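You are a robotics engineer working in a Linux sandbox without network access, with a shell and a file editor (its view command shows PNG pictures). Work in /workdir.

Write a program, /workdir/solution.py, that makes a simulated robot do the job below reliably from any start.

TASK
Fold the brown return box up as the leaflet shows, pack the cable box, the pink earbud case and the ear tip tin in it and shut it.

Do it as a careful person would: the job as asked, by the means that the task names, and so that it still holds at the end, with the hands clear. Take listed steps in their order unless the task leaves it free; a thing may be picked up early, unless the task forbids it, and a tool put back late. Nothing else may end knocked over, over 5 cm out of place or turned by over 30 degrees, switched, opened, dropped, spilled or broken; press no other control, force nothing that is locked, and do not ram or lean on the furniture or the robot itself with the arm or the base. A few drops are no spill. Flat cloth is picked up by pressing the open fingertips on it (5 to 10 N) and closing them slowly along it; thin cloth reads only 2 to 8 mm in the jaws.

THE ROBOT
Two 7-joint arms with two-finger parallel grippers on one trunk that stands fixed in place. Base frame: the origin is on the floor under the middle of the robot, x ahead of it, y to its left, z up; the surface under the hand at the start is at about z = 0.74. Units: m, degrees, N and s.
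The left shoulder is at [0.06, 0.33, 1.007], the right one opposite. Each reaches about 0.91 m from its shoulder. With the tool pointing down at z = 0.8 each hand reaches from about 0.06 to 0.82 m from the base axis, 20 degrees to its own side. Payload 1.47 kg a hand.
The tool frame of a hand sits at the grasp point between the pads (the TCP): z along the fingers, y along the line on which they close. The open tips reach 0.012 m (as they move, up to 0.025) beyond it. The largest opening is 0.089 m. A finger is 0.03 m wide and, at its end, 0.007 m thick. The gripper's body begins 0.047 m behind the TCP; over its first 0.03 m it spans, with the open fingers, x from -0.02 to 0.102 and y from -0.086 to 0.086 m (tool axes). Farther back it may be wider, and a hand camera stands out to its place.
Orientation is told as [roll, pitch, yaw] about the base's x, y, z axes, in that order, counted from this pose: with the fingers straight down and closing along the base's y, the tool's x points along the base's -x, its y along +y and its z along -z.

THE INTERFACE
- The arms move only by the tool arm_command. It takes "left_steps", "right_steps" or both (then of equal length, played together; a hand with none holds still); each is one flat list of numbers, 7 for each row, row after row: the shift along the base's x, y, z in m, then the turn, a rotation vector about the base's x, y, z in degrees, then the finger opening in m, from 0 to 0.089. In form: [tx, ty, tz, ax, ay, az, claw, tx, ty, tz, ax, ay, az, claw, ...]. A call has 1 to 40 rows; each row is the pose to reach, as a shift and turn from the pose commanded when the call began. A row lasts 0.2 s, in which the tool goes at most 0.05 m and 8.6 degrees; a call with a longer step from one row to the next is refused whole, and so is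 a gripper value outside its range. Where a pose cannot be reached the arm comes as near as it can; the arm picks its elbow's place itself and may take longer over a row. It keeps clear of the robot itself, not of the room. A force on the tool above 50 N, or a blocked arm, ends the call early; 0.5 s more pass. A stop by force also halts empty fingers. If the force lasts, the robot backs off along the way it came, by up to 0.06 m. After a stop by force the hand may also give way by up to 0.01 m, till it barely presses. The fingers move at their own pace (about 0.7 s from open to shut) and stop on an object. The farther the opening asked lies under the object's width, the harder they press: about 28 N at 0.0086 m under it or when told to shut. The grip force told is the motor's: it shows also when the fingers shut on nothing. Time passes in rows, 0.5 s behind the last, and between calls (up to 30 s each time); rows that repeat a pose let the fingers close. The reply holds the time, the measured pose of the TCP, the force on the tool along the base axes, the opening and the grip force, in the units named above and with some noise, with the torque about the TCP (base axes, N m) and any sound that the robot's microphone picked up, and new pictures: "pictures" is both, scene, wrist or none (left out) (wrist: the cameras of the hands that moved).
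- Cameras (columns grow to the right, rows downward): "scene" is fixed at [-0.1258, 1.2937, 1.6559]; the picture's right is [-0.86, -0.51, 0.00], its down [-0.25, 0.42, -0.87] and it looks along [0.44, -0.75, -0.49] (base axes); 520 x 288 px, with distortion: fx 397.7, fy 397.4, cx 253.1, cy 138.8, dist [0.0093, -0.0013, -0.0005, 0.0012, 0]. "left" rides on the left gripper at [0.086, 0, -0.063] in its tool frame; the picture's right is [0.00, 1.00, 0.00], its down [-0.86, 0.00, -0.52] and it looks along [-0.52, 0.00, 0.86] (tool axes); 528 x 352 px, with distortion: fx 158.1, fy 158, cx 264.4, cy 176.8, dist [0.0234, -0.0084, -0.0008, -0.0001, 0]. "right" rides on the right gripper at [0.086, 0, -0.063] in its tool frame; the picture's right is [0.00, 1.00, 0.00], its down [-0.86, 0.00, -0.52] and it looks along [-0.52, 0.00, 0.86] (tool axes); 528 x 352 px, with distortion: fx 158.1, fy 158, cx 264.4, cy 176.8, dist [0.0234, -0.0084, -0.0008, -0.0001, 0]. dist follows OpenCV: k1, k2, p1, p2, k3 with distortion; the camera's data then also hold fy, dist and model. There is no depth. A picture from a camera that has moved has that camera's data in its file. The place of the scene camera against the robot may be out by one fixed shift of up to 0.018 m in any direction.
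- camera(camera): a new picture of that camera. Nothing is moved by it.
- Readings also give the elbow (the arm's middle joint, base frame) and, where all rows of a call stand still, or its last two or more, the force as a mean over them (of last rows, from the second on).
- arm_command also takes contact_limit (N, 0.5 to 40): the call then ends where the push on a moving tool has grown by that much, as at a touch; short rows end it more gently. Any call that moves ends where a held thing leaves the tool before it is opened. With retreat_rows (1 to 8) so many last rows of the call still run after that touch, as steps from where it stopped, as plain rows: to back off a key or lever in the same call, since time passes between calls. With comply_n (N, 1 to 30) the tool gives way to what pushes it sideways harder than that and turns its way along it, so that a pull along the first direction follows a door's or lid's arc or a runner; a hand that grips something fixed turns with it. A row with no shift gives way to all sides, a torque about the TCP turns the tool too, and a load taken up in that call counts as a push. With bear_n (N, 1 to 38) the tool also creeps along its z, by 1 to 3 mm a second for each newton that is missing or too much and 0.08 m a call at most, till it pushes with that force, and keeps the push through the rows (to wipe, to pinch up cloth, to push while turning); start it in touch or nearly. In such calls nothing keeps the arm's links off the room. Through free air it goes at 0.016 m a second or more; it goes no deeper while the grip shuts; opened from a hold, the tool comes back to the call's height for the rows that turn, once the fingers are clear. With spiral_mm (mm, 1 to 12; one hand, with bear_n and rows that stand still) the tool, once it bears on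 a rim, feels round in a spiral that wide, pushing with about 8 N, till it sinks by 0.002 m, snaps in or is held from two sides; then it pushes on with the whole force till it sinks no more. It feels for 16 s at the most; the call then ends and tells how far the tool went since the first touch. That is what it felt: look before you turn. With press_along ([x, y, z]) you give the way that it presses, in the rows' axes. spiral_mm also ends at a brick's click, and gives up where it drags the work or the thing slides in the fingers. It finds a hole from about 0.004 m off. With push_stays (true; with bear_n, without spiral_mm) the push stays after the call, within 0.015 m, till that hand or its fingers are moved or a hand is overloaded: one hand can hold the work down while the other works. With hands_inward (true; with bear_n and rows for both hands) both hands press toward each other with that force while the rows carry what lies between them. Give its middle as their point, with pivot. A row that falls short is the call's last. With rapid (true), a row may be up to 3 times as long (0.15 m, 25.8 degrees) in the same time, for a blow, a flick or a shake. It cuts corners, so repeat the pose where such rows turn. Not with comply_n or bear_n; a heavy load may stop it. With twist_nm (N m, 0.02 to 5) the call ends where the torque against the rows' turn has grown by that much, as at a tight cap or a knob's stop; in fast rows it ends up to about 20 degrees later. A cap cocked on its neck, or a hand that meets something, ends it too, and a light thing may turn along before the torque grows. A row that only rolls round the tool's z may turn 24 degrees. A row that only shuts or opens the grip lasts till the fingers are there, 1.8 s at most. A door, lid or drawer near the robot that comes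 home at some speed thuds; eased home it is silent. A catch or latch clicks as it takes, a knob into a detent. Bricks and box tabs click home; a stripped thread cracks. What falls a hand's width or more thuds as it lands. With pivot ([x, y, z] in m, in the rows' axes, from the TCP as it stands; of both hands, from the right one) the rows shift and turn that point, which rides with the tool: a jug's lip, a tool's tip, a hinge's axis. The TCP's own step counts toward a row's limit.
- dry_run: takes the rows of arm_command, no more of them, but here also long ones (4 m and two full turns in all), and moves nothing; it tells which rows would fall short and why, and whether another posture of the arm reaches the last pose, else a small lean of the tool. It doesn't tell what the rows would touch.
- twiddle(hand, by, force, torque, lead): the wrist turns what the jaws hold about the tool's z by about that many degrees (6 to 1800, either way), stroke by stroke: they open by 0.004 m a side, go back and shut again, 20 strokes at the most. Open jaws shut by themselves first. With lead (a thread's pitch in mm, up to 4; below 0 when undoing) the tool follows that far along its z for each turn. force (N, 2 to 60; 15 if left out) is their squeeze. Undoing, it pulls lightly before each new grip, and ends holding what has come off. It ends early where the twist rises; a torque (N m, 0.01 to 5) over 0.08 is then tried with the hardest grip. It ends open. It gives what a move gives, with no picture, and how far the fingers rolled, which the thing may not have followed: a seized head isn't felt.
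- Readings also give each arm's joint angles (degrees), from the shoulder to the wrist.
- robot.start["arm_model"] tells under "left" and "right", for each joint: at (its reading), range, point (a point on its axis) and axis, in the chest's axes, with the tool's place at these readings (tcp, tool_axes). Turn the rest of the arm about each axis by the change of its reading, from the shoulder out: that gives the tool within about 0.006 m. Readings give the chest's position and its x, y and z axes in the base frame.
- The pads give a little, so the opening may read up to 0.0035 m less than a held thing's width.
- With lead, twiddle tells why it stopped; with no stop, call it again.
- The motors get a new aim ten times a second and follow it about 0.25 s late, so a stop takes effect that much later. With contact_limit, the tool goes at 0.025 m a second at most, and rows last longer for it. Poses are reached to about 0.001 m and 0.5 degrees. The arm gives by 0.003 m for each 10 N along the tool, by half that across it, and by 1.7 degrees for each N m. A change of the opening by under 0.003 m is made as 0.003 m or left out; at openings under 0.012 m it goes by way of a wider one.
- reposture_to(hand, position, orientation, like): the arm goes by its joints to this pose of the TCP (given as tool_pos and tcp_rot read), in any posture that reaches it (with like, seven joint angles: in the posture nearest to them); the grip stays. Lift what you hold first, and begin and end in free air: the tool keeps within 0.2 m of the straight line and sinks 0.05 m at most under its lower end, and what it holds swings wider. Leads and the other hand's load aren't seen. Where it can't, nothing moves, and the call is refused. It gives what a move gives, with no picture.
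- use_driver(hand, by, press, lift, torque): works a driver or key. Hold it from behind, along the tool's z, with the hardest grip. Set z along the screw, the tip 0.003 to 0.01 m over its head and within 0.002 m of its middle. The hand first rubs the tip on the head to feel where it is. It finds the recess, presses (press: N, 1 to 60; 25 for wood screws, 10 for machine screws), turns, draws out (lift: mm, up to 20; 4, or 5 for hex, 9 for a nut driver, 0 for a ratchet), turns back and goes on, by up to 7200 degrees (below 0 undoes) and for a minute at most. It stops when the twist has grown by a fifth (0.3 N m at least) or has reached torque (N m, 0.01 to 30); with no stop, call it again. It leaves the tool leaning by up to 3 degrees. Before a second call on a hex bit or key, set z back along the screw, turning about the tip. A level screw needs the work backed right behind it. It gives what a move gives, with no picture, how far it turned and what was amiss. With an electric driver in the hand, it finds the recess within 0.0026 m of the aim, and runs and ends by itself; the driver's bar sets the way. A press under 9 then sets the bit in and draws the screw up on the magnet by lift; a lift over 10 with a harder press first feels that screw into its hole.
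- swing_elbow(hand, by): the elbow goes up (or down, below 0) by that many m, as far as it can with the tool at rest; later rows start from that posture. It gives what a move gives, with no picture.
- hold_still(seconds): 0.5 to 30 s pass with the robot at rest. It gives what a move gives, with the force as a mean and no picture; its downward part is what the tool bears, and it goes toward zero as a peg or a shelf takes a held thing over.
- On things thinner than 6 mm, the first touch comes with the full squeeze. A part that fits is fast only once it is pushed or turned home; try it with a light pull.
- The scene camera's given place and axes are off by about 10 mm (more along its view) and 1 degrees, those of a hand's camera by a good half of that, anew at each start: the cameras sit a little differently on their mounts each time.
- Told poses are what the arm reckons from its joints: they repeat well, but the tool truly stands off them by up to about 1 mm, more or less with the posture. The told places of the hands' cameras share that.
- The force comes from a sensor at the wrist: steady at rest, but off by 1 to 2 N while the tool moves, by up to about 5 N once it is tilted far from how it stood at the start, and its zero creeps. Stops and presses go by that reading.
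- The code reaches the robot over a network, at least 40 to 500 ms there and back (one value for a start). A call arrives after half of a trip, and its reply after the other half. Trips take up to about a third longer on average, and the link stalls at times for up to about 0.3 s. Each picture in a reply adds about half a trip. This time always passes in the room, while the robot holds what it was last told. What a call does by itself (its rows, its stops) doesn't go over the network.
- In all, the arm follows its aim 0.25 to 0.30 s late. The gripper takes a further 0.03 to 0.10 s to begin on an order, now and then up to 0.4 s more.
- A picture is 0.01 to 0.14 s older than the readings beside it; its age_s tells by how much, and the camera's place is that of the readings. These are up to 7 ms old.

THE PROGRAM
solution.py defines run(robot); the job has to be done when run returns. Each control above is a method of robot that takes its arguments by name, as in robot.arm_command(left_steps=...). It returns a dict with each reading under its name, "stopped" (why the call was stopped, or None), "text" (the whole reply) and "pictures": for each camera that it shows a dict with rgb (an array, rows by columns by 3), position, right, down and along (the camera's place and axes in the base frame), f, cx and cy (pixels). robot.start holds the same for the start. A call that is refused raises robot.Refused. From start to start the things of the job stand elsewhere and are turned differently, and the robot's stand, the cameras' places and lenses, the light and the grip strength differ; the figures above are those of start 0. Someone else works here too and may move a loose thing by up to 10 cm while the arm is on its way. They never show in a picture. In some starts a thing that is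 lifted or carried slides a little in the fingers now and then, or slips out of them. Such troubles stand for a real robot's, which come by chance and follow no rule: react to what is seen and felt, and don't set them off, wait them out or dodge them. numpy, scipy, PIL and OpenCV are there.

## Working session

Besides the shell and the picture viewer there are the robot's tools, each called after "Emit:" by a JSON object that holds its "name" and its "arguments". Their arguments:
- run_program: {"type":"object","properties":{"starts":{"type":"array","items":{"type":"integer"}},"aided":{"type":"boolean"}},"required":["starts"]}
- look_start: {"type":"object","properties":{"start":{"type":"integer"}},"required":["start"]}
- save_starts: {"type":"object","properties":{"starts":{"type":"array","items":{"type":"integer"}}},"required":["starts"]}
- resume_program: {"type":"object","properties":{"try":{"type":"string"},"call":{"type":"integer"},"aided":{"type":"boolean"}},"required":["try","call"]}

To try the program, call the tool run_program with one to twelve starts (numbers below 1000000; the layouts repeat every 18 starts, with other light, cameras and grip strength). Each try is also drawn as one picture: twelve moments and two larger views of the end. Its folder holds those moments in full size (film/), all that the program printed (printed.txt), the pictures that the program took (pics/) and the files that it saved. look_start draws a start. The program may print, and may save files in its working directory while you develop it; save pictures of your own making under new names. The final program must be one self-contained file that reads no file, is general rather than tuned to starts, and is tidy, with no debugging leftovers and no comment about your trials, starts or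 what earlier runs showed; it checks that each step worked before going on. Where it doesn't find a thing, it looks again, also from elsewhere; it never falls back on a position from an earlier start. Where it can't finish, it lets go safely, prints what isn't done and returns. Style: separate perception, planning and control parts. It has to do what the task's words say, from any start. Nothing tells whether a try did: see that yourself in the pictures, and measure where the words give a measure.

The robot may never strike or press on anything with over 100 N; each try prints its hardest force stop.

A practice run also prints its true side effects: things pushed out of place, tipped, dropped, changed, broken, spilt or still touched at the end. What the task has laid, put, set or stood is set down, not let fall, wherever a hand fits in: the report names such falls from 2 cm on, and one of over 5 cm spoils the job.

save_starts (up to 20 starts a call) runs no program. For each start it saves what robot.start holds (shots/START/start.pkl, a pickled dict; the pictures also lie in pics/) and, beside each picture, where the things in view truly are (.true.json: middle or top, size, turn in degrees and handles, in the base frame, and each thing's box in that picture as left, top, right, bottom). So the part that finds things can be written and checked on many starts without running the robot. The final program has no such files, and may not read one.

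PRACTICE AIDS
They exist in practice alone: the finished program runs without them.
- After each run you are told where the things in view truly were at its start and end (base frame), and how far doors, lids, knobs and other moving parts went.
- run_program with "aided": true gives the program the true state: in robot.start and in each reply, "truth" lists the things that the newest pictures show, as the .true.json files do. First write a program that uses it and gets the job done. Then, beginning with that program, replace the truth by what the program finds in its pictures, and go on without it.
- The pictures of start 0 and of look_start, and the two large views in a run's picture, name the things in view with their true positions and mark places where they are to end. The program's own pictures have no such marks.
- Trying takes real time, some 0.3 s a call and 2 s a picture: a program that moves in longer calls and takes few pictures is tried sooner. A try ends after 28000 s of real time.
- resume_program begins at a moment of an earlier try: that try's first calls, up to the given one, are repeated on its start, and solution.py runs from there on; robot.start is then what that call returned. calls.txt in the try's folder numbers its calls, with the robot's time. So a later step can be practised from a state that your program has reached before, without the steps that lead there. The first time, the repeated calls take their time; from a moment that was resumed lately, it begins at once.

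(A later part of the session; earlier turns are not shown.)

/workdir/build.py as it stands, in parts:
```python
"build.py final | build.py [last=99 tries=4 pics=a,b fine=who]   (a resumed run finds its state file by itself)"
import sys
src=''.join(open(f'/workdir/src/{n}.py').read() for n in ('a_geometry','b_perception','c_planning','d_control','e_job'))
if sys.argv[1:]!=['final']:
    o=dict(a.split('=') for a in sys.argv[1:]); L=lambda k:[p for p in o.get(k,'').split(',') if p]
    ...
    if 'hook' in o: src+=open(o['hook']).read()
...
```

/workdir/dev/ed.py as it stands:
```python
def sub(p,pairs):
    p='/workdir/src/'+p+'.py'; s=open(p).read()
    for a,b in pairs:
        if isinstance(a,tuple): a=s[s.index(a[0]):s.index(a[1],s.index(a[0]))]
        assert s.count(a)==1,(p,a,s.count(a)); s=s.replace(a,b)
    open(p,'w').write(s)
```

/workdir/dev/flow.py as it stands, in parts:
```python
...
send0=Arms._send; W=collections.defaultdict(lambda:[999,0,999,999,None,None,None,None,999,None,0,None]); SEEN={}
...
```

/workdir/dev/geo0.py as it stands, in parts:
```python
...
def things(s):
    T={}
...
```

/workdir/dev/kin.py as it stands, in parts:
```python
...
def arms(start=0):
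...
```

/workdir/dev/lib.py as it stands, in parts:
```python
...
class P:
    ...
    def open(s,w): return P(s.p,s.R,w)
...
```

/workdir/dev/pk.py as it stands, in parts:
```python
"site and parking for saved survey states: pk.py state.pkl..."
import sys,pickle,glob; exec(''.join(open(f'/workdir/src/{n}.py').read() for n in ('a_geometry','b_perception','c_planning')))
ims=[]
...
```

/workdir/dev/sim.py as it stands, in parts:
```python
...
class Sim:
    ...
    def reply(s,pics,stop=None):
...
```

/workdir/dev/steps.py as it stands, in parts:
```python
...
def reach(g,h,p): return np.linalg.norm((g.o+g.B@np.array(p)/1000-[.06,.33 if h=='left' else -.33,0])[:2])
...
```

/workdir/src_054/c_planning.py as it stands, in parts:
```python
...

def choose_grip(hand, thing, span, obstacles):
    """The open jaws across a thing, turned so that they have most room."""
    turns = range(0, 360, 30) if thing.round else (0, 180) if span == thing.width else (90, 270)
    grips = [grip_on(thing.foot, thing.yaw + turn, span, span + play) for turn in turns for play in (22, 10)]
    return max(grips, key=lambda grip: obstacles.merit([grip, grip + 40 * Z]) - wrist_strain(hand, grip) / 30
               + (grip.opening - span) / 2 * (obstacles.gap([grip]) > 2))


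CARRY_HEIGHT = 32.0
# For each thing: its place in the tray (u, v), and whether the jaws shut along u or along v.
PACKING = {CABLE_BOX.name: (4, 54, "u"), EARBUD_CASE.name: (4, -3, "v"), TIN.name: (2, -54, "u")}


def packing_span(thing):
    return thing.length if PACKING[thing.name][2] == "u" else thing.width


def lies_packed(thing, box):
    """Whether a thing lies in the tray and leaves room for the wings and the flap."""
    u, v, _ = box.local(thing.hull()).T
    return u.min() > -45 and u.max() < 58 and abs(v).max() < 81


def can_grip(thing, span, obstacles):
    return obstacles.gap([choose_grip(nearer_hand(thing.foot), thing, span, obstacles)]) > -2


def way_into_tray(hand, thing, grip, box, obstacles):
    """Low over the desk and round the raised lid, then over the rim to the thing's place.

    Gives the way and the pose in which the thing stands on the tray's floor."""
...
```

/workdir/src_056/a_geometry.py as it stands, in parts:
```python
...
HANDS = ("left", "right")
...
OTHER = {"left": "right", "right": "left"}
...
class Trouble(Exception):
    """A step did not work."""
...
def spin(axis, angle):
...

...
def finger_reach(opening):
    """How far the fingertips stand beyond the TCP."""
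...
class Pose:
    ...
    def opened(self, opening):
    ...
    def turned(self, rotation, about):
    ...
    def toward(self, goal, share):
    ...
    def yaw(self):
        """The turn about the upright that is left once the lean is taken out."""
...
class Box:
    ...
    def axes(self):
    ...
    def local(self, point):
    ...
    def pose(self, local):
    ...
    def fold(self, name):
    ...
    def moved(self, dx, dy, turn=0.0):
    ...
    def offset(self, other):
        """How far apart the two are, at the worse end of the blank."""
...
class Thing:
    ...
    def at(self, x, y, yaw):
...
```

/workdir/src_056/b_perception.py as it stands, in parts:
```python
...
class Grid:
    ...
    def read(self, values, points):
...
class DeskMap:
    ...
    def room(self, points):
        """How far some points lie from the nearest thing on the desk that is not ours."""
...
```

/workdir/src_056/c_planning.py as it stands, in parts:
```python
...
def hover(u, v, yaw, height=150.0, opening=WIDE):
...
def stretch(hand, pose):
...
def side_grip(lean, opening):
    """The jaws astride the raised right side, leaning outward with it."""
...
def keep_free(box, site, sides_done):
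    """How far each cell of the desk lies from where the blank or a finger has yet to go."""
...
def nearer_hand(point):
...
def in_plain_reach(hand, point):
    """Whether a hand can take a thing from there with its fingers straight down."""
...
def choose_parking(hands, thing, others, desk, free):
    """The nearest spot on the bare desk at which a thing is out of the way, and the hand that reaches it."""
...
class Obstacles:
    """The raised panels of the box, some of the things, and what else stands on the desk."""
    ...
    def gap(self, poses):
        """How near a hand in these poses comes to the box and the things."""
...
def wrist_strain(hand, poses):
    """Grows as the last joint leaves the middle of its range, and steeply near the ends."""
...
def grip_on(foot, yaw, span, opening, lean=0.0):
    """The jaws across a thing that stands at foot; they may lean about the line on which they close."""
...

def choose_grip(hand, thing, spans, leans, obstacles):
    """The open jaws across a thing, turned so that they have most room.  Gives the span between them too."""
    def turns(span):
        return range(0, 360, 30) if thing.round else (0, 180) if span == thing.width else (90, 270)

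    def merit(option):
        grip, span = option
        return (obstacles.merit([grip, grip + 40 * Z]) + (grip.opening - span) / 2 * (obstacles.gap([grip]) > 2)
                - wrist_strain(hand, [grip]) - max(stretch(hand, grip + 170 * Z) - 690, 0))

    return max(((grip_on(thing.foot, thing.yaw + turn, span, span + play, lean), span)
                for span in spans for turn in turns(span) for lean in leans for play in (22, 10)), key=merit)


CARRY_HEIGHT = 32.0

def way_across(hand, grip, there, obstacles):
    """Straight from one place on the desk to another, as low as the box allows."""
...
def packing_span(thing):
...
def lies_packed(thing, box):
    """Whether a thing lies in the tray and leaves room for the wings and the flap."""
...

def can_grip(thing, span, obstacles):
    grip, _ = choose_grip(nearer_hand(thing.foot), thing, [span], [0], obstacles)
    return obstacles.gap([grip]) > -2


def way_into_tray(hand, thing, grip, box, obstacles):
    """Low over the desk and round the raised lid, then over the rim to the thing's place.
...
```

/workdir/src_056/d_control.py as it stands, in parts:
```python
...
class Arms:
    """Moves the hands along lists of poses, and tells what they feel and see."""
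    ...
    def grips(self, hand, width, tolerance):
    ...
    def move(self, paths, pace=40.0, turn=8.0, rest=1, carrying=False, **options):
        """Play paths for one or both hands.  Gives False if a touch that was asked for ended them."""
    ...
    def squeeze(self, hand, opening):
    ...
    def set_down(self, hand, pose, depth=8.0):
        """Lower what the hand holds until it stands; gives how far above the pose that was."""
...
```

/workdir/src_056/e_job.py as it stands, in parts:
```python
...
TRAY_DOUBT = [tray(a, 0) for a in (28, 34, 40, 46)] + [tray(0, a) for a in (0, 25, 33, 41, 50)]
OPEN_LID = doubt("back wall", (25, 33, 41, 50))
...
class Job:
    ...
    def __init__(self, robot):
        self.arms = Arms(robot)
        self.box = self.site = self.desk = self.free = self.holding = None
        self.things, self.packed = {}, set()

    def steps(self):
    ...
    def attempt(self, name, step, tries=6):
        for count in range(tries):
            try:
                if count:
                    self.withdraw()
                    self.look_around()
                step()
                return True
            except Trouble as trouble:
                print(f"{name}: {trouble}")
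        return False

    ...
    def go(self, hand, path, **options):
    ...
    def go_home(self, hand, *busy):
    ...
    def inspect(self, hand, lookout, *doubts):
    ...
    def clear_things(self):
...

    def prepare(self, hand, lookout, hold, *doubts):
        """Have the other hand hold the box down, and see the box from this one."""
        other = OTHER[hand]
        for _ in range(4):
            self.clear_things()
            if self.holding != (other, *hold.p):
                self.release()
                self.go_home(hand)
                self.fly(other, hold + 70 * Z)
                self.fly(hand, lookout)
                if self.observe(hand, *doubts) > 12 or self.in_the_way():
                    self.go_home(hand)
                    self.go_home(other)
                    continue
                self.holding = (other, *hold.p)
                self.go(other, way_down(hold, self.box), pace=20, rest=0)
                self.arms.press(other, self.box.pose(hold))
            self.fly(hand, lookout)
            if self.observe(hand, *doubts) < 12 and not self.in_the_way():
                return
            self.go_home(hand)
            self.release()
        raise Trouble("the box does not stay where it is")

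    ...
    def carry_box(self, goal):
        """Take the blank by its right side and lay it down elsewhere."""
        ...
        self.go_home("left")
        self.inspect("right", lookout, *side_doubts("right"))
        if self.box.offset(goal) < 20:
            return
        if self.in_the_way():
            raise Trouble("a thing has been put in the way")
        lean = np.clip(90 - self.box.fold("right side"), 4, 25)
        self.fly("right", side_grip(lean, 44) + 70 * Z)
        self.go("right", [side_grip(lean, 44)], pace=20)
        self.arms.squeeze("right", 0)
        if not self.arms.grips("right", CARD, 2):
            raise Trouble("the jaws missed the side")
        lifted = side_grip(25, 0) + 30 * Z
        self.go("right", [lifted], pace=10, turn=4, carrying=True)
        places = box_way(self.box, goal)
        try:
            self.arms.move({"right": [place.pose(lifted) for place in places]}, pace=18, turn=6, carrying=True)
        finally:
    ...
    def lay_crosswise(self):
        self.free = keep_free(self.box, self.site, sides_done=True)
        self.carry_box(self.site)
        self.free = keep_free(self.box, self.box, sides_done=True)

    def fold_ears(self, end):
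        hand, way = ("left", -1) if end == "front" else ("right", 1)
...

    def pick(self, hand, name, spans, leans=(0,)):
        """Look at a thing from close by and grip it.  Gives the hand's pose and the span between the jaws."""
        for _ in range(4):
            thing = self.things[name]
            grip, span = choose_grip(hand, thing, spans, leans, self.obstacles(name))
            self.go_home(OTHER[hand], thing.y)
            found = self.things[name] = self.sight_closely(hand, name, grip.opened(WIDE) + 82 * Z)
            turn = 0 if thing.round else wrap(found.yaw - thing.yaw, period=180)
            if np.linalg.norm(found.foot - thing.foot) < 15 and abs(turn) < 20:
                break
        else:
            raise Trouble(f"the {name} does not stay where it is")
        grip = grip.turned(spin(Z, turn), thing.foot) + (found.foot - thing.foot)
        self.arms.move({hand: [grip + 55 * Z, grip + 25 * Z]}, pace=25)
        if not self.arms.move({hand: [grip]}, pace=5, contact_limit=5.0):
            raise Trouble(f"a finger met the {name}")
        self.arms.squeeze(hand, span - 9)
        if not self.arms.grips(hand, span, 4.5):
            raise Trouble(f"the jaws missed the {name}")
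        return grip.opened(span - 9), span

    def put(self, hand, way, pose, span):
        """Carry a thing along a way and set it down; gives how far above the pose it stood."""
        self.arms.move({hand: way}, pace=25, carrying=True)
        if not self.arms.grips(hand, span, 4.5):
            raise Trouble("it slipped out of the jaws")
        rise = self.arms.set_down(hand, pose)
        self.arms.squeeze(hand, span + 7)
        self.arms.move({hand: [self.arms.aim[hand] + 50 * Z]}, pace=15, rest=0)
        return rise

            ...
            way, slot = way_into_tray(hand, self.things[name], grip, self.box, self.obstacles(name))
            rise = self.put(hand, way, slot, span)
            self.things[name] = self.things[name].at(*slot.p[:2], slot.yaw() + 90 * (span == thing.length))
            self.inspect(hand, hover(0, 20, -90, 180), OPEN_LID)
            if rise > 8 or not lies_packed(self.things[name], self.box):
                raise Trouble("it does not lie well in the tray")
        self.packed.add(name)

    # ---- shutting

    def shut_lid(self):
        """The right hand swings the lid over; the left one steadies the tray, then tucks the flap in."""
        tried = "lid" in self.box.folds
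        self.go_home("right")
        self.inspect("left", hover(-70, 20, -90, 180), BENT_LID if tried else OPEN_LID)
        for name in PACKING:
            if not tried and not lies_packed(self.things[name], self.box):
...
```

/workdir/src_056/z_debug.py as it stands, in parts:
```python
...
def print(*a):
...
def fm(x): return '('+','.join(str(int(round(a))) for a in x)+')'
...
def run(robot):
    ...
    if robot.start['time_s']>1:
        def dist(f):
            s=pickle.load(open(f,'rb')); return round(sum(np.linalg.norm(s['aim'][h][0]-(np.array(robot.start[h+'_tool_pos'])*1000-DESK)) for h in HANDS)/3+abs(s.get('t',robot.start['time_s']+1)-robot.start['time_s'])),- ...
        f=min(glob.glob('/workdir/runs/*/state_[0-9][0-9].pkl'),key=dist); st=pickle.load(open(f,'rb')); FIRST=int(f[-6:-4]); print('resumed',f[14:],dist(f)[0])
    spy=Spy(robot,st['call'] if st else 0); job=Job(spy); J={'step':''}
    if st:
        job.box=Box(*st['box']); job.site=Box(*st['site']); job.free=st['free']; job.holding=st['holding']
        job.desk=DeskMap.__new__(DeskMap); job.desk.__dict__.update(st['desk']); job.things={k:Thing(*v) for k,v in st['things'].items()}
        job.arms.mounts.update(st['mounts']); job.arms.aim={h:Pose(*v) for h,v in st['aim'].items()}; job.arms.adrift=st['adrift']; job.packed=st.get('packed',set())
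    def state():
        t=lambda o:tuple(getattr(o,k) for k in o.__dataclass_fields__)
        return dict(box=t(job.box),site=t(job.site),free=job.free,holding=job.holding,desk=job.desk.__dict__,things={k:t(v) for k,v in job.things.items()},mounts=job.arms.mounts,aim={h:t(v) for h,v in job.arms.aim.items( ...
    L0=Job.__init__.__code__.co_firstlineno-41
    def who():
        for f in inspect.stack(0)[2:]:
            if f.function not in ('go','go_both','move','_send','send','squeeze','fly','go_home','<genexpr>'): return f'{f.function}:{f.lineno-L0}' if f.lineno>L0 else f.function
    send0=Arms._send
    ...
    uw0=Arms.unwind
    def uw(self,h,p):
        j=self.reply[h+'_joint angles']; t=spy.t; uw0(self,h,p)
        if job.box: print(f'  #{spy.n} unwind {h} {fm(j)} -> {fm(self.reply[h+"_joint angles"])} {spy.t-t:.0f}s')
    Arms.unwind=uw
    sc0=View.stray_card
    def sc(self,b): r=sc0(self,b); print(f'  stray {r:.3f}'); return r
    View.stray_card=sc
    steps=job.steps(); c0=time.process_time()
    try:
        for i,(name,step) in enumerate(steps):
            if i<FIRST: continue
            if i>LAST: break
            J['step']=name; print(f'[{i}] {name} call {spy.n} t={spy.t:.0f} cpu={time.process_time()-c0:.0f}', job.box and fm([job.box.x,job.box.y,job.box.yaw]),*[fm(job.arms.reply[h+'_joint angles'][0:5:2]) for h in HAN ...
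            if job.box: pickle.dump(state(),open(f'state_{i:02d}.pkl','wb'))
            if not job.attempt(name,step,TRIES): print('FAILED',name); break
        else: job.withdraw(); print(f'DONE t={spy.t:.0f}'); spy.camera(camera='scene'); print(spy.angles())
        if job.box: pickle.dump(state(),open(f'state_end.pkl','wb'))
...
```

```bash
cd /workdir && grep -a -E 'held thing left|slipped|slid in' runs/0[45]*/out.txt | grep -a -v -E 'lock_inner|shut_lid' | cut -c1-230; echo; grep -a -E 'note_things' runs/05[3-6]*/out.txt | cut -c1-150 | head -40; echo; sed -n '/^\[1\]/,/^\[2\]/p' runs/055_start5/out.txt | cut -c1-200 | head -40
```

```text
runs/044_start12/out.txt:  #17 put:454 L e(-73,18,0) w32.6  stopped in row 6 (left hand): the held thing left the tool; the commanded pose is now the measured one 
runs/044_start12/out.txt:raise the right side: stopped in row 6 (left hand): the held thing left the tool; the commanded pose is now the measured one
runs/055_start5/out.txt:  #18 put:510 L e(-96,71,0)  stopped in row 10 (left hand): the held thing left the tool; the commanded pose is now the measured one 
runs/055_start5/out.txt:raise the right side: stopped in row 10 (left hand): the held thing left the tool; the commanded pose is now the measured one
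runs/055_start8/out.txt:  #189 pinch_walls:392  stopped in row 12 (left hand): the held thing left the tool; the commanded pose is now the measured one 

runs/053_start16/out.txt:  #189 note_things earbud case (617,257,15) err(2,17,10)
runs/053_start16/out.txt:  #255 note_things earbud case (614,244,3) err(-1,4,-2)
runs/055_start5/out.txt:  #26 note_things earbud case (517,147,-18) err(0,1,-2)
runs/055_start5/out.txt:  #83 note_things earbud case (762,138,-17) err(1,1,1)
runs/056_start34/out.txt:  #273 note_things cable box (652,-261,97) err(0,0,0)

[1] raise the right side call 10 t=17 cpu=5 (446,-126,32) (14,6,1) (13,4,1)
  #13 sight_closely earbud case (404,155,-12) err(-1,1,0)
  #16 pick:503 L w44.1  
  #18 put:510 L e(-96,71,0)  stopped in row 10 (left hand): the held thing left the tool; the commanded pose is now the measured one 
raise the right side: stopped in row 10 (left hand): the held thing left the tool; the commanded pose is now the measured one
  #26 see L q0.96 mv0.3 err(0,1,-1)  | 
  #26 see R q0.99 mv0.4 err(-1,1,-1)  | 
  #26 note_things earbud case (517,147,-18) err(0,1,-2)
  #31 sight_closely earbud case (517,147,-17) err(0,1,-1)
  #34 pick:503 L w44.1  
  #36 put:510 L w44.1  
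  #38 set_down 0.6
  #44 sight_closely earbud case (694,137,-18) err(0,1,-1)
  #47 pick:503 L w44.1  
  #49 put:510 L w44.1  
  #51 set_down 1.0
  #57 sight_closely earbud case (693,137,-19) err(0,2,0)
  #60 pick:503 L w44.1  
  #62 put:510 L w44.1  
  #64 set_down 0.4
  #70 sight_closely earbud case (692,137,-19) err(-1,1,-1)
raise the right side: the jaws missed the earbud case
  #80 see L q0.95 mv0.9 err(0,1,-1)  | 
  #80 see R q1.00 mv0.0 err(-1,1,-1)  | 
  #83 see L q1.00 mv0.6 err(0,1,-1)  | 
  #83 see R q0.98 mv0.3 err(-1,1,-1)  | 
  #83 note_things earbud case (762,138,-17) err(1,1,1)
  #89 see R q0.98 mv0.3 err(-1,1,-1) rs=0 | 
  #92 press L e(-1,2,-3) F(-3,1,33)  
  #94 see R q0.99 mv0.2 err(-1,1,-1) rs=-0 | 
  #97 feel_desk 0.5
  #98 curl_edge:250 R e(0,-3,0) F(1,-5,0)  
  #99 curl_edge:255 R e(0,-7,1) F(1,-10,0)  
  #100 curl_edge:258 R e(1,-7,3) F(0,-8,3)  
  #103 fold_panel:274 R e(1,-6,8) F(-6,-8,16)  
  #105 make_up R e(1,-2,5) F(-2,-3,8)  
  #110 see R q0.93 mv0.3 err(-1,0,-1) rb=-39 rf=-43 rs=87 | RS=84 RF=-40 RB=-40
[2] raise the left side call 110 t=220 cpu=12 (446,-125,32) (20,27,7) (-3,16,-5)
```

```bash
cd /workdir && grep -a -E ' mv[0-9]{2,}' runs/0[45]*/out.txt | cut -c1-150 | head -40; ls runs | cut -c1-3 | uniq -c | tail -18 | tr '\n' ' '; grep -a -c '^\[' runs/05[0-5]*/out.txt | tr '\n' ' ' | sed 's/runs\///g; s/\/out.txt//g'
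```

```text
runs/046_start11/out.txt:  #262 see R q0.73 mv14.0 err(-2,-3,-1) bw=32 tip=-6 | 
runs/051_start12/out.txt:  #326 see R q0.80 mv449.5 err(-1,1,180)  | 
runs/051_start12/out.txt:  #341 see R q0.48 mv431.3 err(-17,-1,0)  | 
runs/051_start12/out.txt:  #344 see L q0.77 mv447.2 err(-1,-6,0)  | 
runs/051_start12/out.txt:  #359 see R q0.44 mv431.4 err(-17,-1,0)  | 
runs/051_start12/out.txt:  #362 see L q0.79 mv446.9 err(-1,-6,0)  | 
runs/051_start4/out.txt:  #370 see R q0.87 mv448.2 err(0,1,179)  | 
runs/055_start5/out.txt:  #384 see R q0.50 mv10.1 err(-10,2,0)  | 
runs/055_start7/out.txt:  #376 see R q0.60 mv11.6 err(-12,2,0)  | 
runs/055_start7/out.txt:  #406 see R q0.60 mv11.8 err(-12,0,0)  | 
runs/055_start7/out.txt:  #415 see R q0.49 mv10.3 err(-10,-3,0)  | 
runs/055_start7/out.txt:  #436 see R q0.50 mv12.7 err(-12,3,0)  | 
runs/055_start7/out.txt:  #445 see R q0.49 mv10.1 err(-9,-3,0)  | 
runs/055_start8/out.txt:  #303 see R q0.56 mv14.0 err(-15,3,-1)  | 
runs/055_start8/out.txt:  #309 see R q0.68 mv12.1 err(-13,3,-1)  | 
runs/055_start8/out.txt:  #333 see R q0.61 mv13.9 err(-15,4,0)  | 
runs/055_start8/out.txt:  #339 see R q0.70 mv11.6 err(-13,3,-1)  | 
runs/055_start8/out.txt:  #342 see R q0.47 mv11.1 err(-12,-2,0)  | 
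runs/055_start8/out.txt:  #363 see R q0.51 mv13.7 err(-15,4,-1)  | 
runs/055_start8/out.txt:  #369 see R q0.66 mv11.3 err(-13,3,-1)  | 
runs/055_start8/out.txt:  #372 see R q0.46 mv11.2 err(-12,-2,0)  | 
      1 038       1 039       9 040       4 041       1 042       1 043       2 044       2 045       4 046       1 047       1 048       1 049       1 050       4 051       1 052       1 053       8 055      12 056 050_start0:1 051_start12:17 051_start14:17 051_start16:9 051_start4:17 052_start16:1 053_start16:8 055_start1:14 055_start2:14 055_start3:17 055_start5:15 055_start6:17 055_start7:14 055_start8:14 055_start9:15 
```

```bash
cd /workdir && python3 - <<'E'
exec(open('dev/ed.py').read())
sub('c_planning',[
(('def choose_grip(','CARRY_HEIGHT = 32.0'),'''def choose_grip(hand, thing, span, obstacles):
    """The open jaws across a thing, turned so that they have most room.  Gives the span between them too.

    With no span asked for, they take the thing by its length or lean, if that is much better."""
    def turns(span):
        return range(0, 360, 30) if thing.round else (0, 180) if span == thing.width else (90, 270)

    def merit(option):
        grip, span, lean = option
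        return (obstacles.merit([grip, grip + 40 * Z]) + (grip.opening - span) / 2 * (obstacles.gap([grip]) > 2)
                - wrist_strain(hand, [grip]) - max(stretch(hand, grip + 170 * Z) - 690, 0)
                - 0.7 * abs(lean) - 12 * (span != thing.width))

    spans, leans = ([span], [0]) if span else ([thing.width, thing.length], [0, -25, 25])
    return max(((grip_on(thing.foot, thing.yaw + turn, span, span + play, lean), span, lean)
                for span in spans for turn in turns(span) for lean in leans for play in (22, 10)), key=merit)[:2]


def can_grip(thing, span, obstacles):
    grip, _ = choose_grip(nearer_hand(thing.foot), thing, span, obstacles)
    return obstacles.gap([grip]) > -2


def held_thing(thing, pose, span):
    """The thing where it is between the jaws of a hand."""
    x, y, _ = pose.p + finger_reach(span) * pose.axes[:, 2]
    return thing.at(x, y, pose.yaw() + 90 * (span != thing.width))


'''),
('''def can_grip(thing, span, obstacles):
    grip, _ = choose_grip(nearer_hand(thing.foot), thing, [span], [0], obstacles)
    return obstacles.gap([grip]) > -2


''',''),
])
sub('e_job',[
('''            except Trouble as trouble:
                print''','''            except (Trouble, ValueError) as trouble:
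                print'''),
('''        self.go("right", [side_grip(lean, 44)], pace=20)
''','''        if not self.go("right", [side_grip(lean, 44)], pace=20, contact_limit=10.0):
            raise Trouble("a finger met the side")
'''),
(('    def pick(self','        for _ in range(4):\n            thing = self.things[name]'),'''    def pick(self, hand, name, wanted_span=None):
        """Look at a thing from close by and grip it.  Gives the hand's pose and the span between the jaws."""
'''),
('choose_grip(hand, thing, spans, leans, self.obstacles(name))','choose_grip(hand, thing, wanted_span, self.obstacles(name))'),
(('    def put(self','    # ---- shutting'),'''    def put(self, hand, name, way, pose, span):
        """Carry a thing along a way and set it down; gives how far above the pose it stood."""
        try:
            self.arms.move({hand: way}, pace=25, carrying=True)
            if not self.arms.grips(hand, span, 4.5):
                raise Trouble(f"the {name} slipped out of the jaws")
            rise = self.arms.set_down(hand, pose)
        finally:
            self.things[name] = held_thing(self.things[name], self.arms.pose(hand), span)
        self.arms.squeeze(hand, span + 7)
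        self.arms.move({hand: [self.arms.aim[hand] + 50 * Z]}, pace=15, rest=0)
        return rise

    def park(self, name, free):
        """Move a thing to where it is out of the way, and in plain reach."""
        thing = self.things[name]
        others = [other for other in self.things.values() if other is not thing]
        hands = [hand for hand in HANDS if in_plain_reach(hand, thing.foot)] or [nearer_hand(thing.foot)]
        hand, _ = choose_parking(hands, thing, others, self.desk, free)
        grip, span = self.pick(hand, name)
        thing = self.things[name]
        _, spot = choose_parking([hand], thing, others, self.desk, free)
        there = grip + (spot - thing.foot)
        self.go_home(OTHER[hand], thing.y, spot[1])
        self.put(hand, name, way_across(hand, grip, there, Obstacles(self.desk, self.box, [])), there, span)

    def look_into_tray(self, hand):
        self.go_home(OTHER[hand])
        self.inspect(hand, hover(0, 20, -90, 180), OPEN_LID)

    def pack(self, name):
        """Lay a thing in its place.  One that has fallen into the tray stays there only if the jaws cannot get at it."""
        self.packed.discard(name)
        self.look_into_tray(nearer_hand(self.things[name].foot))
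        thing, obstacles = self.things[name], self.obstacles(name)
        if not lies_packed(thing, self.box) or can_grip(thing, None, obstacles):
            if not (in_plain_reach(nearer_hand(thing.foot), thing.foot)
                    and can_grip(thing, packing_span(thing), obstacles)):
                self.park(name, keep_free(self.box, self.box, sides_done=True))
            hand = nearer_hand(self.things[name].foot)
            grip, span = self.pick(hand, name, packing_span(thing))
            way, slot = way_into_tray(hand, self.things[name], grip, self.box, obstacles)
            rise = self.put(hand, name, way, slot, span)
            self.look_into_tray(hand)
            if rise + thing.height > 44 or not lies_packed(self.things[name], self.box):
                raise Trouble(f"the {name} does not lie well in the tray")
        self.packed.add(name)

'''),
('''        self.box = self.site = self.desk = self.free = self.holding = None
''','''        self.box = self.site = self.desk = self.free = self.holding = None
        self.crosswise = False
'''),
('''        for _ in range(4):
            self.clear_things()
            if self.holding''','''        for _ in range(4):
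            self.restore_order()
            if self.holding'''),
('''    def prepare(self''','''    def restore_order(self):
        """Take things out of the way, and put the box back if it has been pushed off its site."""
        self.clear_things()
        if self.crosswise and self.box.offset(self.site) > 45 and self.box.fold("tipped") < 10:
            self.lay_crosswise()

    def prepare(self'''),
('''        self.free = keep_free(self.box, self.box, sides_done=True)

''','''        self.free, self.crosswise = keep_free(self.box, self.box, sides_done=True), True

'''),
('''        self.clear_things()
        self.inspect("right", lookout, TRAY_DOUBT)
        self.grip''','''        self.restore_order()
        self.inspect("right", lookout, TRAY_DOUBT)
        self.grip'''),
])
sub('z_debug',[("job.packed=st.get('packed',set())","job.packed=st.get('packed',set()); job.crosswise=FIRST>3"),
("    steps=job.steps(); c0=time.process_time()","    steps=job.steps(); c0=time.process_time()\n    if 'HOOK' in globals(): HOOK(job,spy,J,robot)")])
E
cat runs/056_start35/calls.txt | head -5; for s in 18 20 23 27 35; do grep -a '^\[' runs/056_start$s/out.txt | awk '{for(i=1;i<=NF;i++) if($i=="call") printf "%s%s ",$1,$(i+1)}'; echo " $s"; done
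```

```text
1 4.1 s reposture_to
2 5.3 s hold_still
3 8.9 s reposture_to
4 10.1 s hold_still
5 12.3 s arm_command
[0]0 [1]10 [2]61 [3]88 [4]105 [5]128 [6]149 [7]170 [8]184 [9]196 [10]221 [11]239 [12]257 [13]270 [14]285 [15]299 [16]313  18
[0]0 [1]10 [2]48 [3]75 [4]96 [5]115 [6]136 [7]157 [8]173 [9]185 [10]210 [11]228 [12]246 [13]259 [14]274 [15]288 [16]302  20
[0]0 [1]10 [2]48 [3]75 [4]97 [5]116 [6]137 [7]158 [8]172 [9]184 [10]209 [11]227 [12]245 [13]258 [14]273 [15]288 [16]302  23
[0]0 [1]10 [2]61 [3]88 [4]105 [5]128 [6]149 [7]170 [8]187 [9]199 [10]224 [11]242 [12]260 [13]273 [14]287 [15]301 [16]316  27
[0]0 [1]10 [2]61 [3]88 [4]109 [5]128 [6]149 [7]170 [8]183 [9]195 [10]220 [11]238 [12]256 [13]269 [14]283 [15]297 [16]311  35
```

```bash
cd /workdir && cat > dev/hook_faults.py <<'E'

LAYOUTS=[(583,54),(571,39),(428,-32),(371,-61),(539,-290),(447,-126),(467,-20),(424,17),(431,-7),(499,-136),(487,7),(384,-99),(469,-68),(435,-39),(361,-12),(457,22),(573,-145),(382,-115)]
def HOOK(job,spy,J,robot):
    c=np.array(spy.truth['brown return box']['centre'][:2])*1000 if robot.start['time_s']<1 else None
    K=int(np.argmin(np.linalg.norm(np.array(LAYOUTS)-c,axis=1))) if c is not None else -1
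    todo=list(PLAN.get(K,[])); print('faults',K,todo); send0=Arms._send
    def drop(s,h,rows,k,o,turn=0):
        if k: send0(s,rows[:k],o)
        a=s.aim[h]
        if turn: s.move({h:[a.turned(spin(Z,turn),a.p)]}); a=s.aim[h]
        send0(s,[{h:a}]*2+[{h:a.opened(min(s.pose(h).opening+22,89))}]*4,{}); send0(s,[{h:a+(28 if a.opening<5 else 12)*Z}]*1,{}) if 0 else None
        if a.opening>5: send0(s,[{h:a}]*3,{})
        print('FAULT drop at',fm(job.box.local(a.p))); return 'stopped: the held thing left the tool'
    def send(s,rows,o):
        fs=[f.function for f in inspect.stack(0)[1:8]]; h=next(iter(rows[0]))
        for f in todo:
            kind,step,arg=f
            if step not in J['step']: continue
            k=None; turn=0
            if kind=='pack' and 'put' in fs and 'set_down' not in fs and 'park' not in fs and rows[0][h].opening<50 and s.reply[h+'_grasp_force']>4 and len(rows)>4:
                L=np.array([job.box.local(r[h].p) for r in rows]); d=np.maximum(-58-L[:,0],abs(L[:,1])-90); hit=np.flatnonzero(d<arg[0]); turn=arg[1]
                if len(hit):
                    k=hit[0]
                    if k:
                        t=(d[k-1]-arg[0])/(d[k-1]-d[k]); rows=rows[:k]+[{h:rows[k-1][h].toward(rows[k][h],t)}]
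                    k+=1
            if kind=='park' and 'put' in fs and 'set_down' not in fs and len(rows)>4 and s.reply[h+'_grasp_force']>4: k=max(int(len(rows)*arg),3)
            if kind=='blank' and 'carry_box' in fs and len(rows)>=20 and s.reply[h+'_grasp_force']>4: k=int(len(rows)*arg)
            if kind=='tray' and 'swing_tray' in fs: k=int(len(rows)*arg)
            if k is not None: todo.remove(f); return drop(s,h,rows,k,o,turn)
            if kind=='abort' and arg[0] in fs:
                arg[1]-=1
                if arg[1]==0: todo.remove(f); send0(s,rows[:len(rows)//2+1],o); print('FAULT abort'); return 'injected stop'
        return send0(s,rows,o)
    Arms._send=send
    at0=job.attempt
    def attempt(name,step,tries):
        for f in list(todo):
            if f[0]=='shove' and f[1] in name:
                todo.remove(f); old=job.box; job.carry_box(old.moved(*f[2])); job.go_home('right'); print('FAULT shoved',fm([job.box.x,job.box.y,job.box.yaw])); job.box=old
        return at0(name,step,tries)
    job.attempt=attempt
PLAN={
0:[('blank','crosswise',.5),('pack','cable',(-35,0))],
1:[('shove','front ears',(50,-40,10)),('pack','cable',(0,0))],
2:[('park','right side',.5),('pack','earbud',(0,0))],
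3:[('shove','crease the back',(40,-50,-12)),('pack','tin',(0,0))],
4:[('tray','crease the back',.6),('pack','tin',(-50,0))],
6:[('shove','raise the front',(60,20,0)),('pack','earbud',(32,0))],
7:[('tray','raise the back',.5),('pack','cable',(34,45))],
10:[('abort','inner wall',['lock_inner_wall',5]),('pack','earbud',(-30,40))],
11:[('abort','shut',['go_both',5]),('pack','cable',(-12,30))],
12:[('abort','shut',['go_both',3]),('park','right side',.35)],
14:[('abort','shut',['go_both',8]),('abort','left wing',['fold_panel',9])],
15:[('abort','front wall',['raise_front_wall',22]),('abort','shut',['go_both',10]),('pack','tin',(25,0))],
}
E
python3 build.py tries=6 hook=dev/hook_faults.py && timeout 500 python3 dev/flow.py 0 4 16 2>&1 | cut -c1-160 | tail -7
```

```text
fold the right wing      gap 30 (4, curl_edge)  max 596 (0, r)  min 300 (4, r) x 309 4 box 70 (0, r, curl_edge) roll 118 (4, r, curl_edge)
fold the flap            gap 12 (4, curl_edge)  max 505 (0, r)  min 376 (4, r) x 380 4 box 39 (0, r, curl_edge) roll 107 (4, r, travel)
raise the back wall      gap 86 (4, travel)  max 643 (0, r)  min 408 (0, l) x 430 0 box -9 (0, r, swing_tray) roll 45 (4, l, travel)
pack the cable box       gap 130 (4, travel)  max 699 (16, r)  min 213 (4, r) x 270 4 box 3 (4, r, squeeze) roll 55 (4, r, put)
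pack the earbud case     gap 95 (4, travel)  max 665 (16, l)  min 278 (4, l) x 296 4 box 30 (0, l, put) roll -72 (16, l, put)
pack the ear tip tin     gap 123 (4, travel)  max 690 (0, r)  min 237 (4, r) x 270 4 box 10 (4, r, put) roll 55 (4, r, put)
shut the lid             gap 36 (0, shut_lid)  max 639 (0, l)  min 408 (0, l) x 430 0 box -35 (0, r, shut_lid) roll 119 (4, l, shut_lid)
```

Emit:
{"name": "run_program", "arguments": {"starts": [36,37,38,39,40,42,43,46,47,48,50,51], "aided": true}}

```text
start 36: the program ran to its end; ended at 937 s after 377 calls; force stops 0; side effects: none; picture: runs/057_start36/film.png
truly, at the start (base frame, m): brown return box middle [0.584, 0.054, 0.741], turned -84.0 degrees; cable box middle [0.682, -0.189, 0.749], turned -42.0 degrees; brown return box inside top [0.585, 0.054, 0.743], turned -84.0 degrees; pink earbud case middle [0.472, 0.31, 0.751], turned 129.0 degrees; ear tip tin middle [0.434, -0.07, 0.748], turned -87.0 degrees; brown return box left front ear middle [0.483, 0.16, 0.741], turned to -0.0 degrees (shut 90.0, open 0.0); brown return box right front ear middle [0.51, -0.072, 0.741], turned to 0.0 degrees (shut 90.0, open 0.0); brown return box left side middle [0.57, 0.17, 0.741], turned to 0.0 degrees (shut 90.0, open 0.0); brown return box inner wall middle [0.441, 0.038, 0.741], turned to -0.0 degrees (shut 90.0, open 0.0); brown return box wall top middle [0.469, 0.041, 0.741], turned to -0.0 degrees (shut 90.0, open 0.0); brown return box front wall middle [0.497, 0.044, 0.741], turned to -0.0 degrees (shut 90.0, open 0.0); green lead middle [0.47, 0.434, 0.742]; green narrow plug middle [0.579, 0.408, 0.744], turned -90.0 degrees; brown return box left back ear middle [0.656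, 0.18, 0.741], turned to 0.0 degrees (shut 90.0, open 0.0); brown return box right side middle [0.597, -0.062, 0.741], turned to 0.0 degrees (shut 90.0, open 0.0); green wide plug middle [0.58, 0.46, 0.744], turned -90.0 degrees
truly, at the end (base frame, m): brown return box inside top [0.509, 0.023, 0.743], turned -180.0 degrees; green lead middle [0.47, 0.434, 0.742]; green narrow plug middle [0.579, 0.408, 0.744], turned -90.0 degrees; green wide plug middle [0.58, 0.46, 0.744], turned -90.0 degrees; brown return box wall top middle [0.509, 0.084, 0.792], turned to 83.9 degrees (shut 90.0, open 0.0); brown return box back wall middle [0.51, -0.038, 0.767], turned to 87.5 degrees (shut 90.0, open 0.0); brown return box front wall middle [0.509, 0.087, 0.767], turned to 89.5 degrees (shut 90.0, open 0.0); brown return box inner wall middle [0.509, 0.08, 0.768], turned to 95.2 degrees (shut 90.0, open 0.0); blue lead middle [0.47, 0.552, 0.742]; blue narrow plug middle [0.579, 0.526, 0.744], turned -90.0 degrees; brown return box lid middle [0.509, 0.018, 0.791], turned to 92.7 degrees (shut 90.0, open 0.0); brown return box right side middle [0.418, 0.024, 0.767], turned to 91.4 degrees (shut 90.0, open 0.0); blue wide plug middle [0.58, 0.578, 0.744], turned -90.0 degrees; repaired phone middle [0.751, 0.402, 0.783], turned -90.0 degrees; brown return box left lid wing middle [0.595, 0.021, 0.773], turned to 94.9 degrees (shut 90.0, open 0.0); brown return box left side middle [0.6, 0.026, 0.767], turned to 91.4 degrees (shut 90.0, open 0.0)
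truly, parts that move: brown return box left front ear turns from 90 (shut) to 0 (open) degrees: -0 at the start, -70.8 to 156.9 on the way, 89.6 at the end; brown return box right front ear turns from 90 (shut) to 0 (open) degrees: 0 at the start, -69.5 to 158.5 on the way, 89.6 at the end; brown return box left side turns from 90 (shut) to 0 (open) degrees: 0 at the start, 0 to 158.5 on the way, 91.4 at the end; brown return box inner wall turns from 90 (shut) to 0 (open) degrees: -0 at the start, -0 to 109.1 on the way, 95.2 at the end; brown return box wall top turns from 90 (shut) to 0 (open) degrees: -0 at the start, -0 to 98.8 on the way, 83.9 at the end; brown return box front wall turns from 90 (shut) to 0 (open) degrees: -0 at the start, -0.2 to 90.5 on the way, 89.5 at the end; brown return box left back ear turns from 90 (shut) to 0 (open) degrees: 0 at the start, -70.8 to 159.7 on the way, 89.5 at the end; brown return box right side turns from 90 (shut) to 0 (open) degrees: 0 at the start, 0 to 158.1 on the way, 91.4 at the end

start 37: the program ran to its end; ended at 1100 s after 498 calls; force stops 0; side effects: rb cable was dropped, not set down; picture: runs/057_start37/film.png
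truly, at the start (base frame, m): brown return box middle [0.571, 0.039, 0.741], turned -89.0 degrees; cable box middle [0.683, -0.181, 0.749], turned 53.0 degrees; brown return box inside top [0.573, 0.039, 0.743], turned -89.0 degrees; pink earbud case middle [0.429, 0.234, 0.751], turned -5.0 degrees; ear tip tin middle [0.561, -0.183, 0.748], turned -35.0 degrees; brown return box left front ear middle [0.482, 0.154, 0.741], turned to -0.0 degrees (shut 90.0, open 0.0); brown return box left side middle [0.57, 0.156, 0.741], turned to 0.0 degrees (shut 90.0, open 0.0); brown return box right front ear middle [0.485, -0.079, 0.741], turned to -0.0 degrees (shut 90.0, open 0.0); brown return box right side middle [0.573, -0.078, 0.741], turned to 0.0 degrees (shut 90.0, open 0.0); brown return box left back ear middle [0.656, 0.156, 0.741], turned to 0.0 degrees (shut 90.0, open 0.0); brown return box front wall middle [0.484, 0.038, 0.741], turned to -0.0 degrees (shut 90.0, open 0.0); brown return box wall top middle [0.456, 0.038, 0.741], turned to -0.0 degrees (shut 90.0, open 0.0); brown return box inner wall middle [0.428, 0.037, 0.741], turned to -0.0 degrees (shut 90.0, open 0.0); brown return box right back ear middle [0.659, -0.077, 0.741], turned to 0.0 degrees (shut 90.0, open 0.0); green narrow plug middle [0.579, 0.408, 0.744], turned -90.0 degrees; green lead middle [0.469, 0.434, 0.742]
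truly, at the end (base frame, m): brown return box middle [0.511, 0.023, 0.741], turned 180.0 degrees; cable box middle [0.56, 0.018, 0.752], turned 89.0 degrees; brown return box inside top [0.511, 0.021, 0.743], turned 180.0 degrees; pink earbud case middle [0.429, 0.234, 0.751], turned -5.0 degrees; ear tip tin middle [0.55, -0.375, 0.748], turned -35.0 degrees; brown return box lid flap middle [0.51, -0.163, 0.864], turned to 59.8 degrees (shut 90.0, open 0.0); brown return box left lid wing middle [0.595, -0.113, 0.824], turned to 95.2 degrees (shut 90.0, open 0.0); brown return box right lid wing middle [0.425, -0.112, 0.824], turned to 95.4 degrees (shut 90.0, open 0.0); brown return box left side middle [0.602, 0.022, 0.767], turned to 91.4 degrees (shut 90.0, open 0.0); brown return box lid middle [0.51, -0.122, 0.808], turned to -0.1 degrees (shut 90.0, open 0.0); brown return box left back ear middle [0.573, -0.035, 0.766], turned to 91.2 degrees (shut 90.0, open 0.0); brown return box wall top middle [0.511, 0.082, 0.792], turned to 83.6 degrees (shut 90.0, open 0.0); brown return box inner wall middle [0.511, 0.078, 0.768], turned to 95.5 degrees (shut 90.0, open 0.0); brown return box front wall middle [0.511, 0.085, 0.767], turned to 89.5 degrees (shut 90.0, open 0.0); brown return box back wall middle [0.51, -0.058, 0.757], turned to 38.8 degrees (shut 90.0, open 0.0); brown return box right back ear middle [0.448, -0.035, 0.766], turned to 89.8 degrees (shut 90.0, open 0.0)
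truly, parts that move: brown return box left front ear turns from 90 (shut) to 0 (open) degrees: -0 at the start, -70 to 156.7 on the way, 89.6 at the end; brown return box left side turns from 90 (shut) to 0 (open) degrees: 0 at the start, 0 to 158.2 on the way, 91.4 at the end; brown return box right front ear turns from 90 (shut) to 0 (open) degrees: -0 at the start, -71.6 to 158.9 on the way, 89.6 at the end; brown return box right side turns from 90 (shut) to 0 (open) degrees: 0 at the start, 0 to 158.7 on the way, 91.4 at the end; brown return box left back ear turns from 90 (shut) to 0 (open) degrees: 0 at the start, -69.9 to 159.2 on the way, 91.2 at the end; brown return box front wall turns from 90 (shut) to 0 (open) degrees: -0 at the start, -0.1 to 90.5 on the way, 89.5 at the end; brown return box wall top turns from 90 (shut) to 0 (open) degrees: -0 at the start, -0 to 98.8 on the way, 83.6 at the end; brown return box inner wall turns from 90 (shut) to 0 (open) degrees: -0 at the start, -0 to 106.2 on the way, 95.5 at the end

start 38: the program ran to its end; ended at 265 s after 170 calls; force stops 0; side effects: none; picture: runs/057_start38/film.png
truly, at the start (base frame, m): brown return box middle [0.428, -0.032, 0.741], turned -98.0 degrees; cable box middle [0.369, -0.221, 0.749], turned -45.0 degrees; brown return box inside top [0.429, -0.032, 0.743], turned -98.0 degrees; pink earbud case middle [0.276, 0.256, 0.751], turned 116.0 degrees; ear tip tin middle [0.256, -0.192, 0.748], turned -156.0 degrees; brown return box left side middle [0.443, 0.084, 0.741], turned to 0.0 degrees (shut 90.0, open 0.0); brown return box left front ear middle [0.357, 0.095, 0.741], turned to -0.0 degrees (shut 90.0, open 0.0); brown return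 box left back ear middle [0.529, 0.072, 0.741], turned to 0.0 degrees (shut 90.0, open 0.0); brown return box right back ear middle [0.497, -0.159, 0.741], turned to 0.0 degrees (shut 90.0, open 0.0); brown return box right side middle [0.412, -0.147, 0.741], turned to 0.0 degrees (shut 90.0, open 0.0); brown return box front wall middle [0.342, -0.02, 0.741], turned to -0.0 degrees (shut 90.0, open 0.0); brown return box left lid wing middle [0.611, 0.049, 0.741], turned to 0.0 degrees (shut 90.0, open 0.0); brown return box back wall middle [0.514, -0.044, 0.741], turned to -0.0 degrees (shut 90.0, open 0.0); brown return box right lid wing middle [0.583, -0.159, 0.741], turned to 0.0 degrees (shut 90.0, open 0.0); brown return box wall top middle [0.314, -0.016, 0.741], turned to -0.0 degrees (shut 90.0, open 0.0); brown return box inner wall middle [0.286, -0.013, 0.741], turned to -0.0 degrees (shut 90.0, open 0.0)
truly, at the end (base frame, m): brown return box middle [0.428, -0.032, 0.741], turned -98.0 degrees; cable box middle [0.369, -0.289, 0.749], turned -46.0 degrees; brown return box inside top [0.429, -0.032, 0.743], turned -98.0 degrees; pink earbud case middle [0.276, 0.256, 0.751], turned 116.0 degrees; ear tip tin middle [0.256, -0.192, 0.748], turned -156.0 degrees; brown return box right side middle [0.412, -0.147, 0.741], turned to 0.0 degrees (shut 90.0, open 0.0); brown return box right front ear middle [0.325, -0.135, 0.741], turned to -0.0 degrees (shut 90.0, open 0.0); brown return box right back ear middle [0.497, -0.159, 0.741], turned to 0.0 degrees (shut 90.0, open 0.0); green narrow plug middle [0.429, 0.408, 0.744], turned -90.0 degrees; brown return box left side middle [0.443, 0.084, 0.741], turned to 0.0 degrees (shut 90.0, open 0.0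); brown return box left front ear middle [0.357, 0.095, 0.741], turned to -0.0 degrees (shut 90.0, open 0.0); repaired phone middle [0.601, 0.402, 0.783], turned -90.0 degrees; brown return box right lid wing middle [0.583, -0.159, 0.741], turned to 0.0 degrees (shut 90.0, open 0.0); green wide plug middle [0.43, 0.46, 0.744], turned -90.0 degrees; green lead middle [0.319, 0.434, 0.742]; brown return box left back ear middle [0.529, 0.072, 0.741], turned to 0.0 degrees (shut 90.0, open 0.0)
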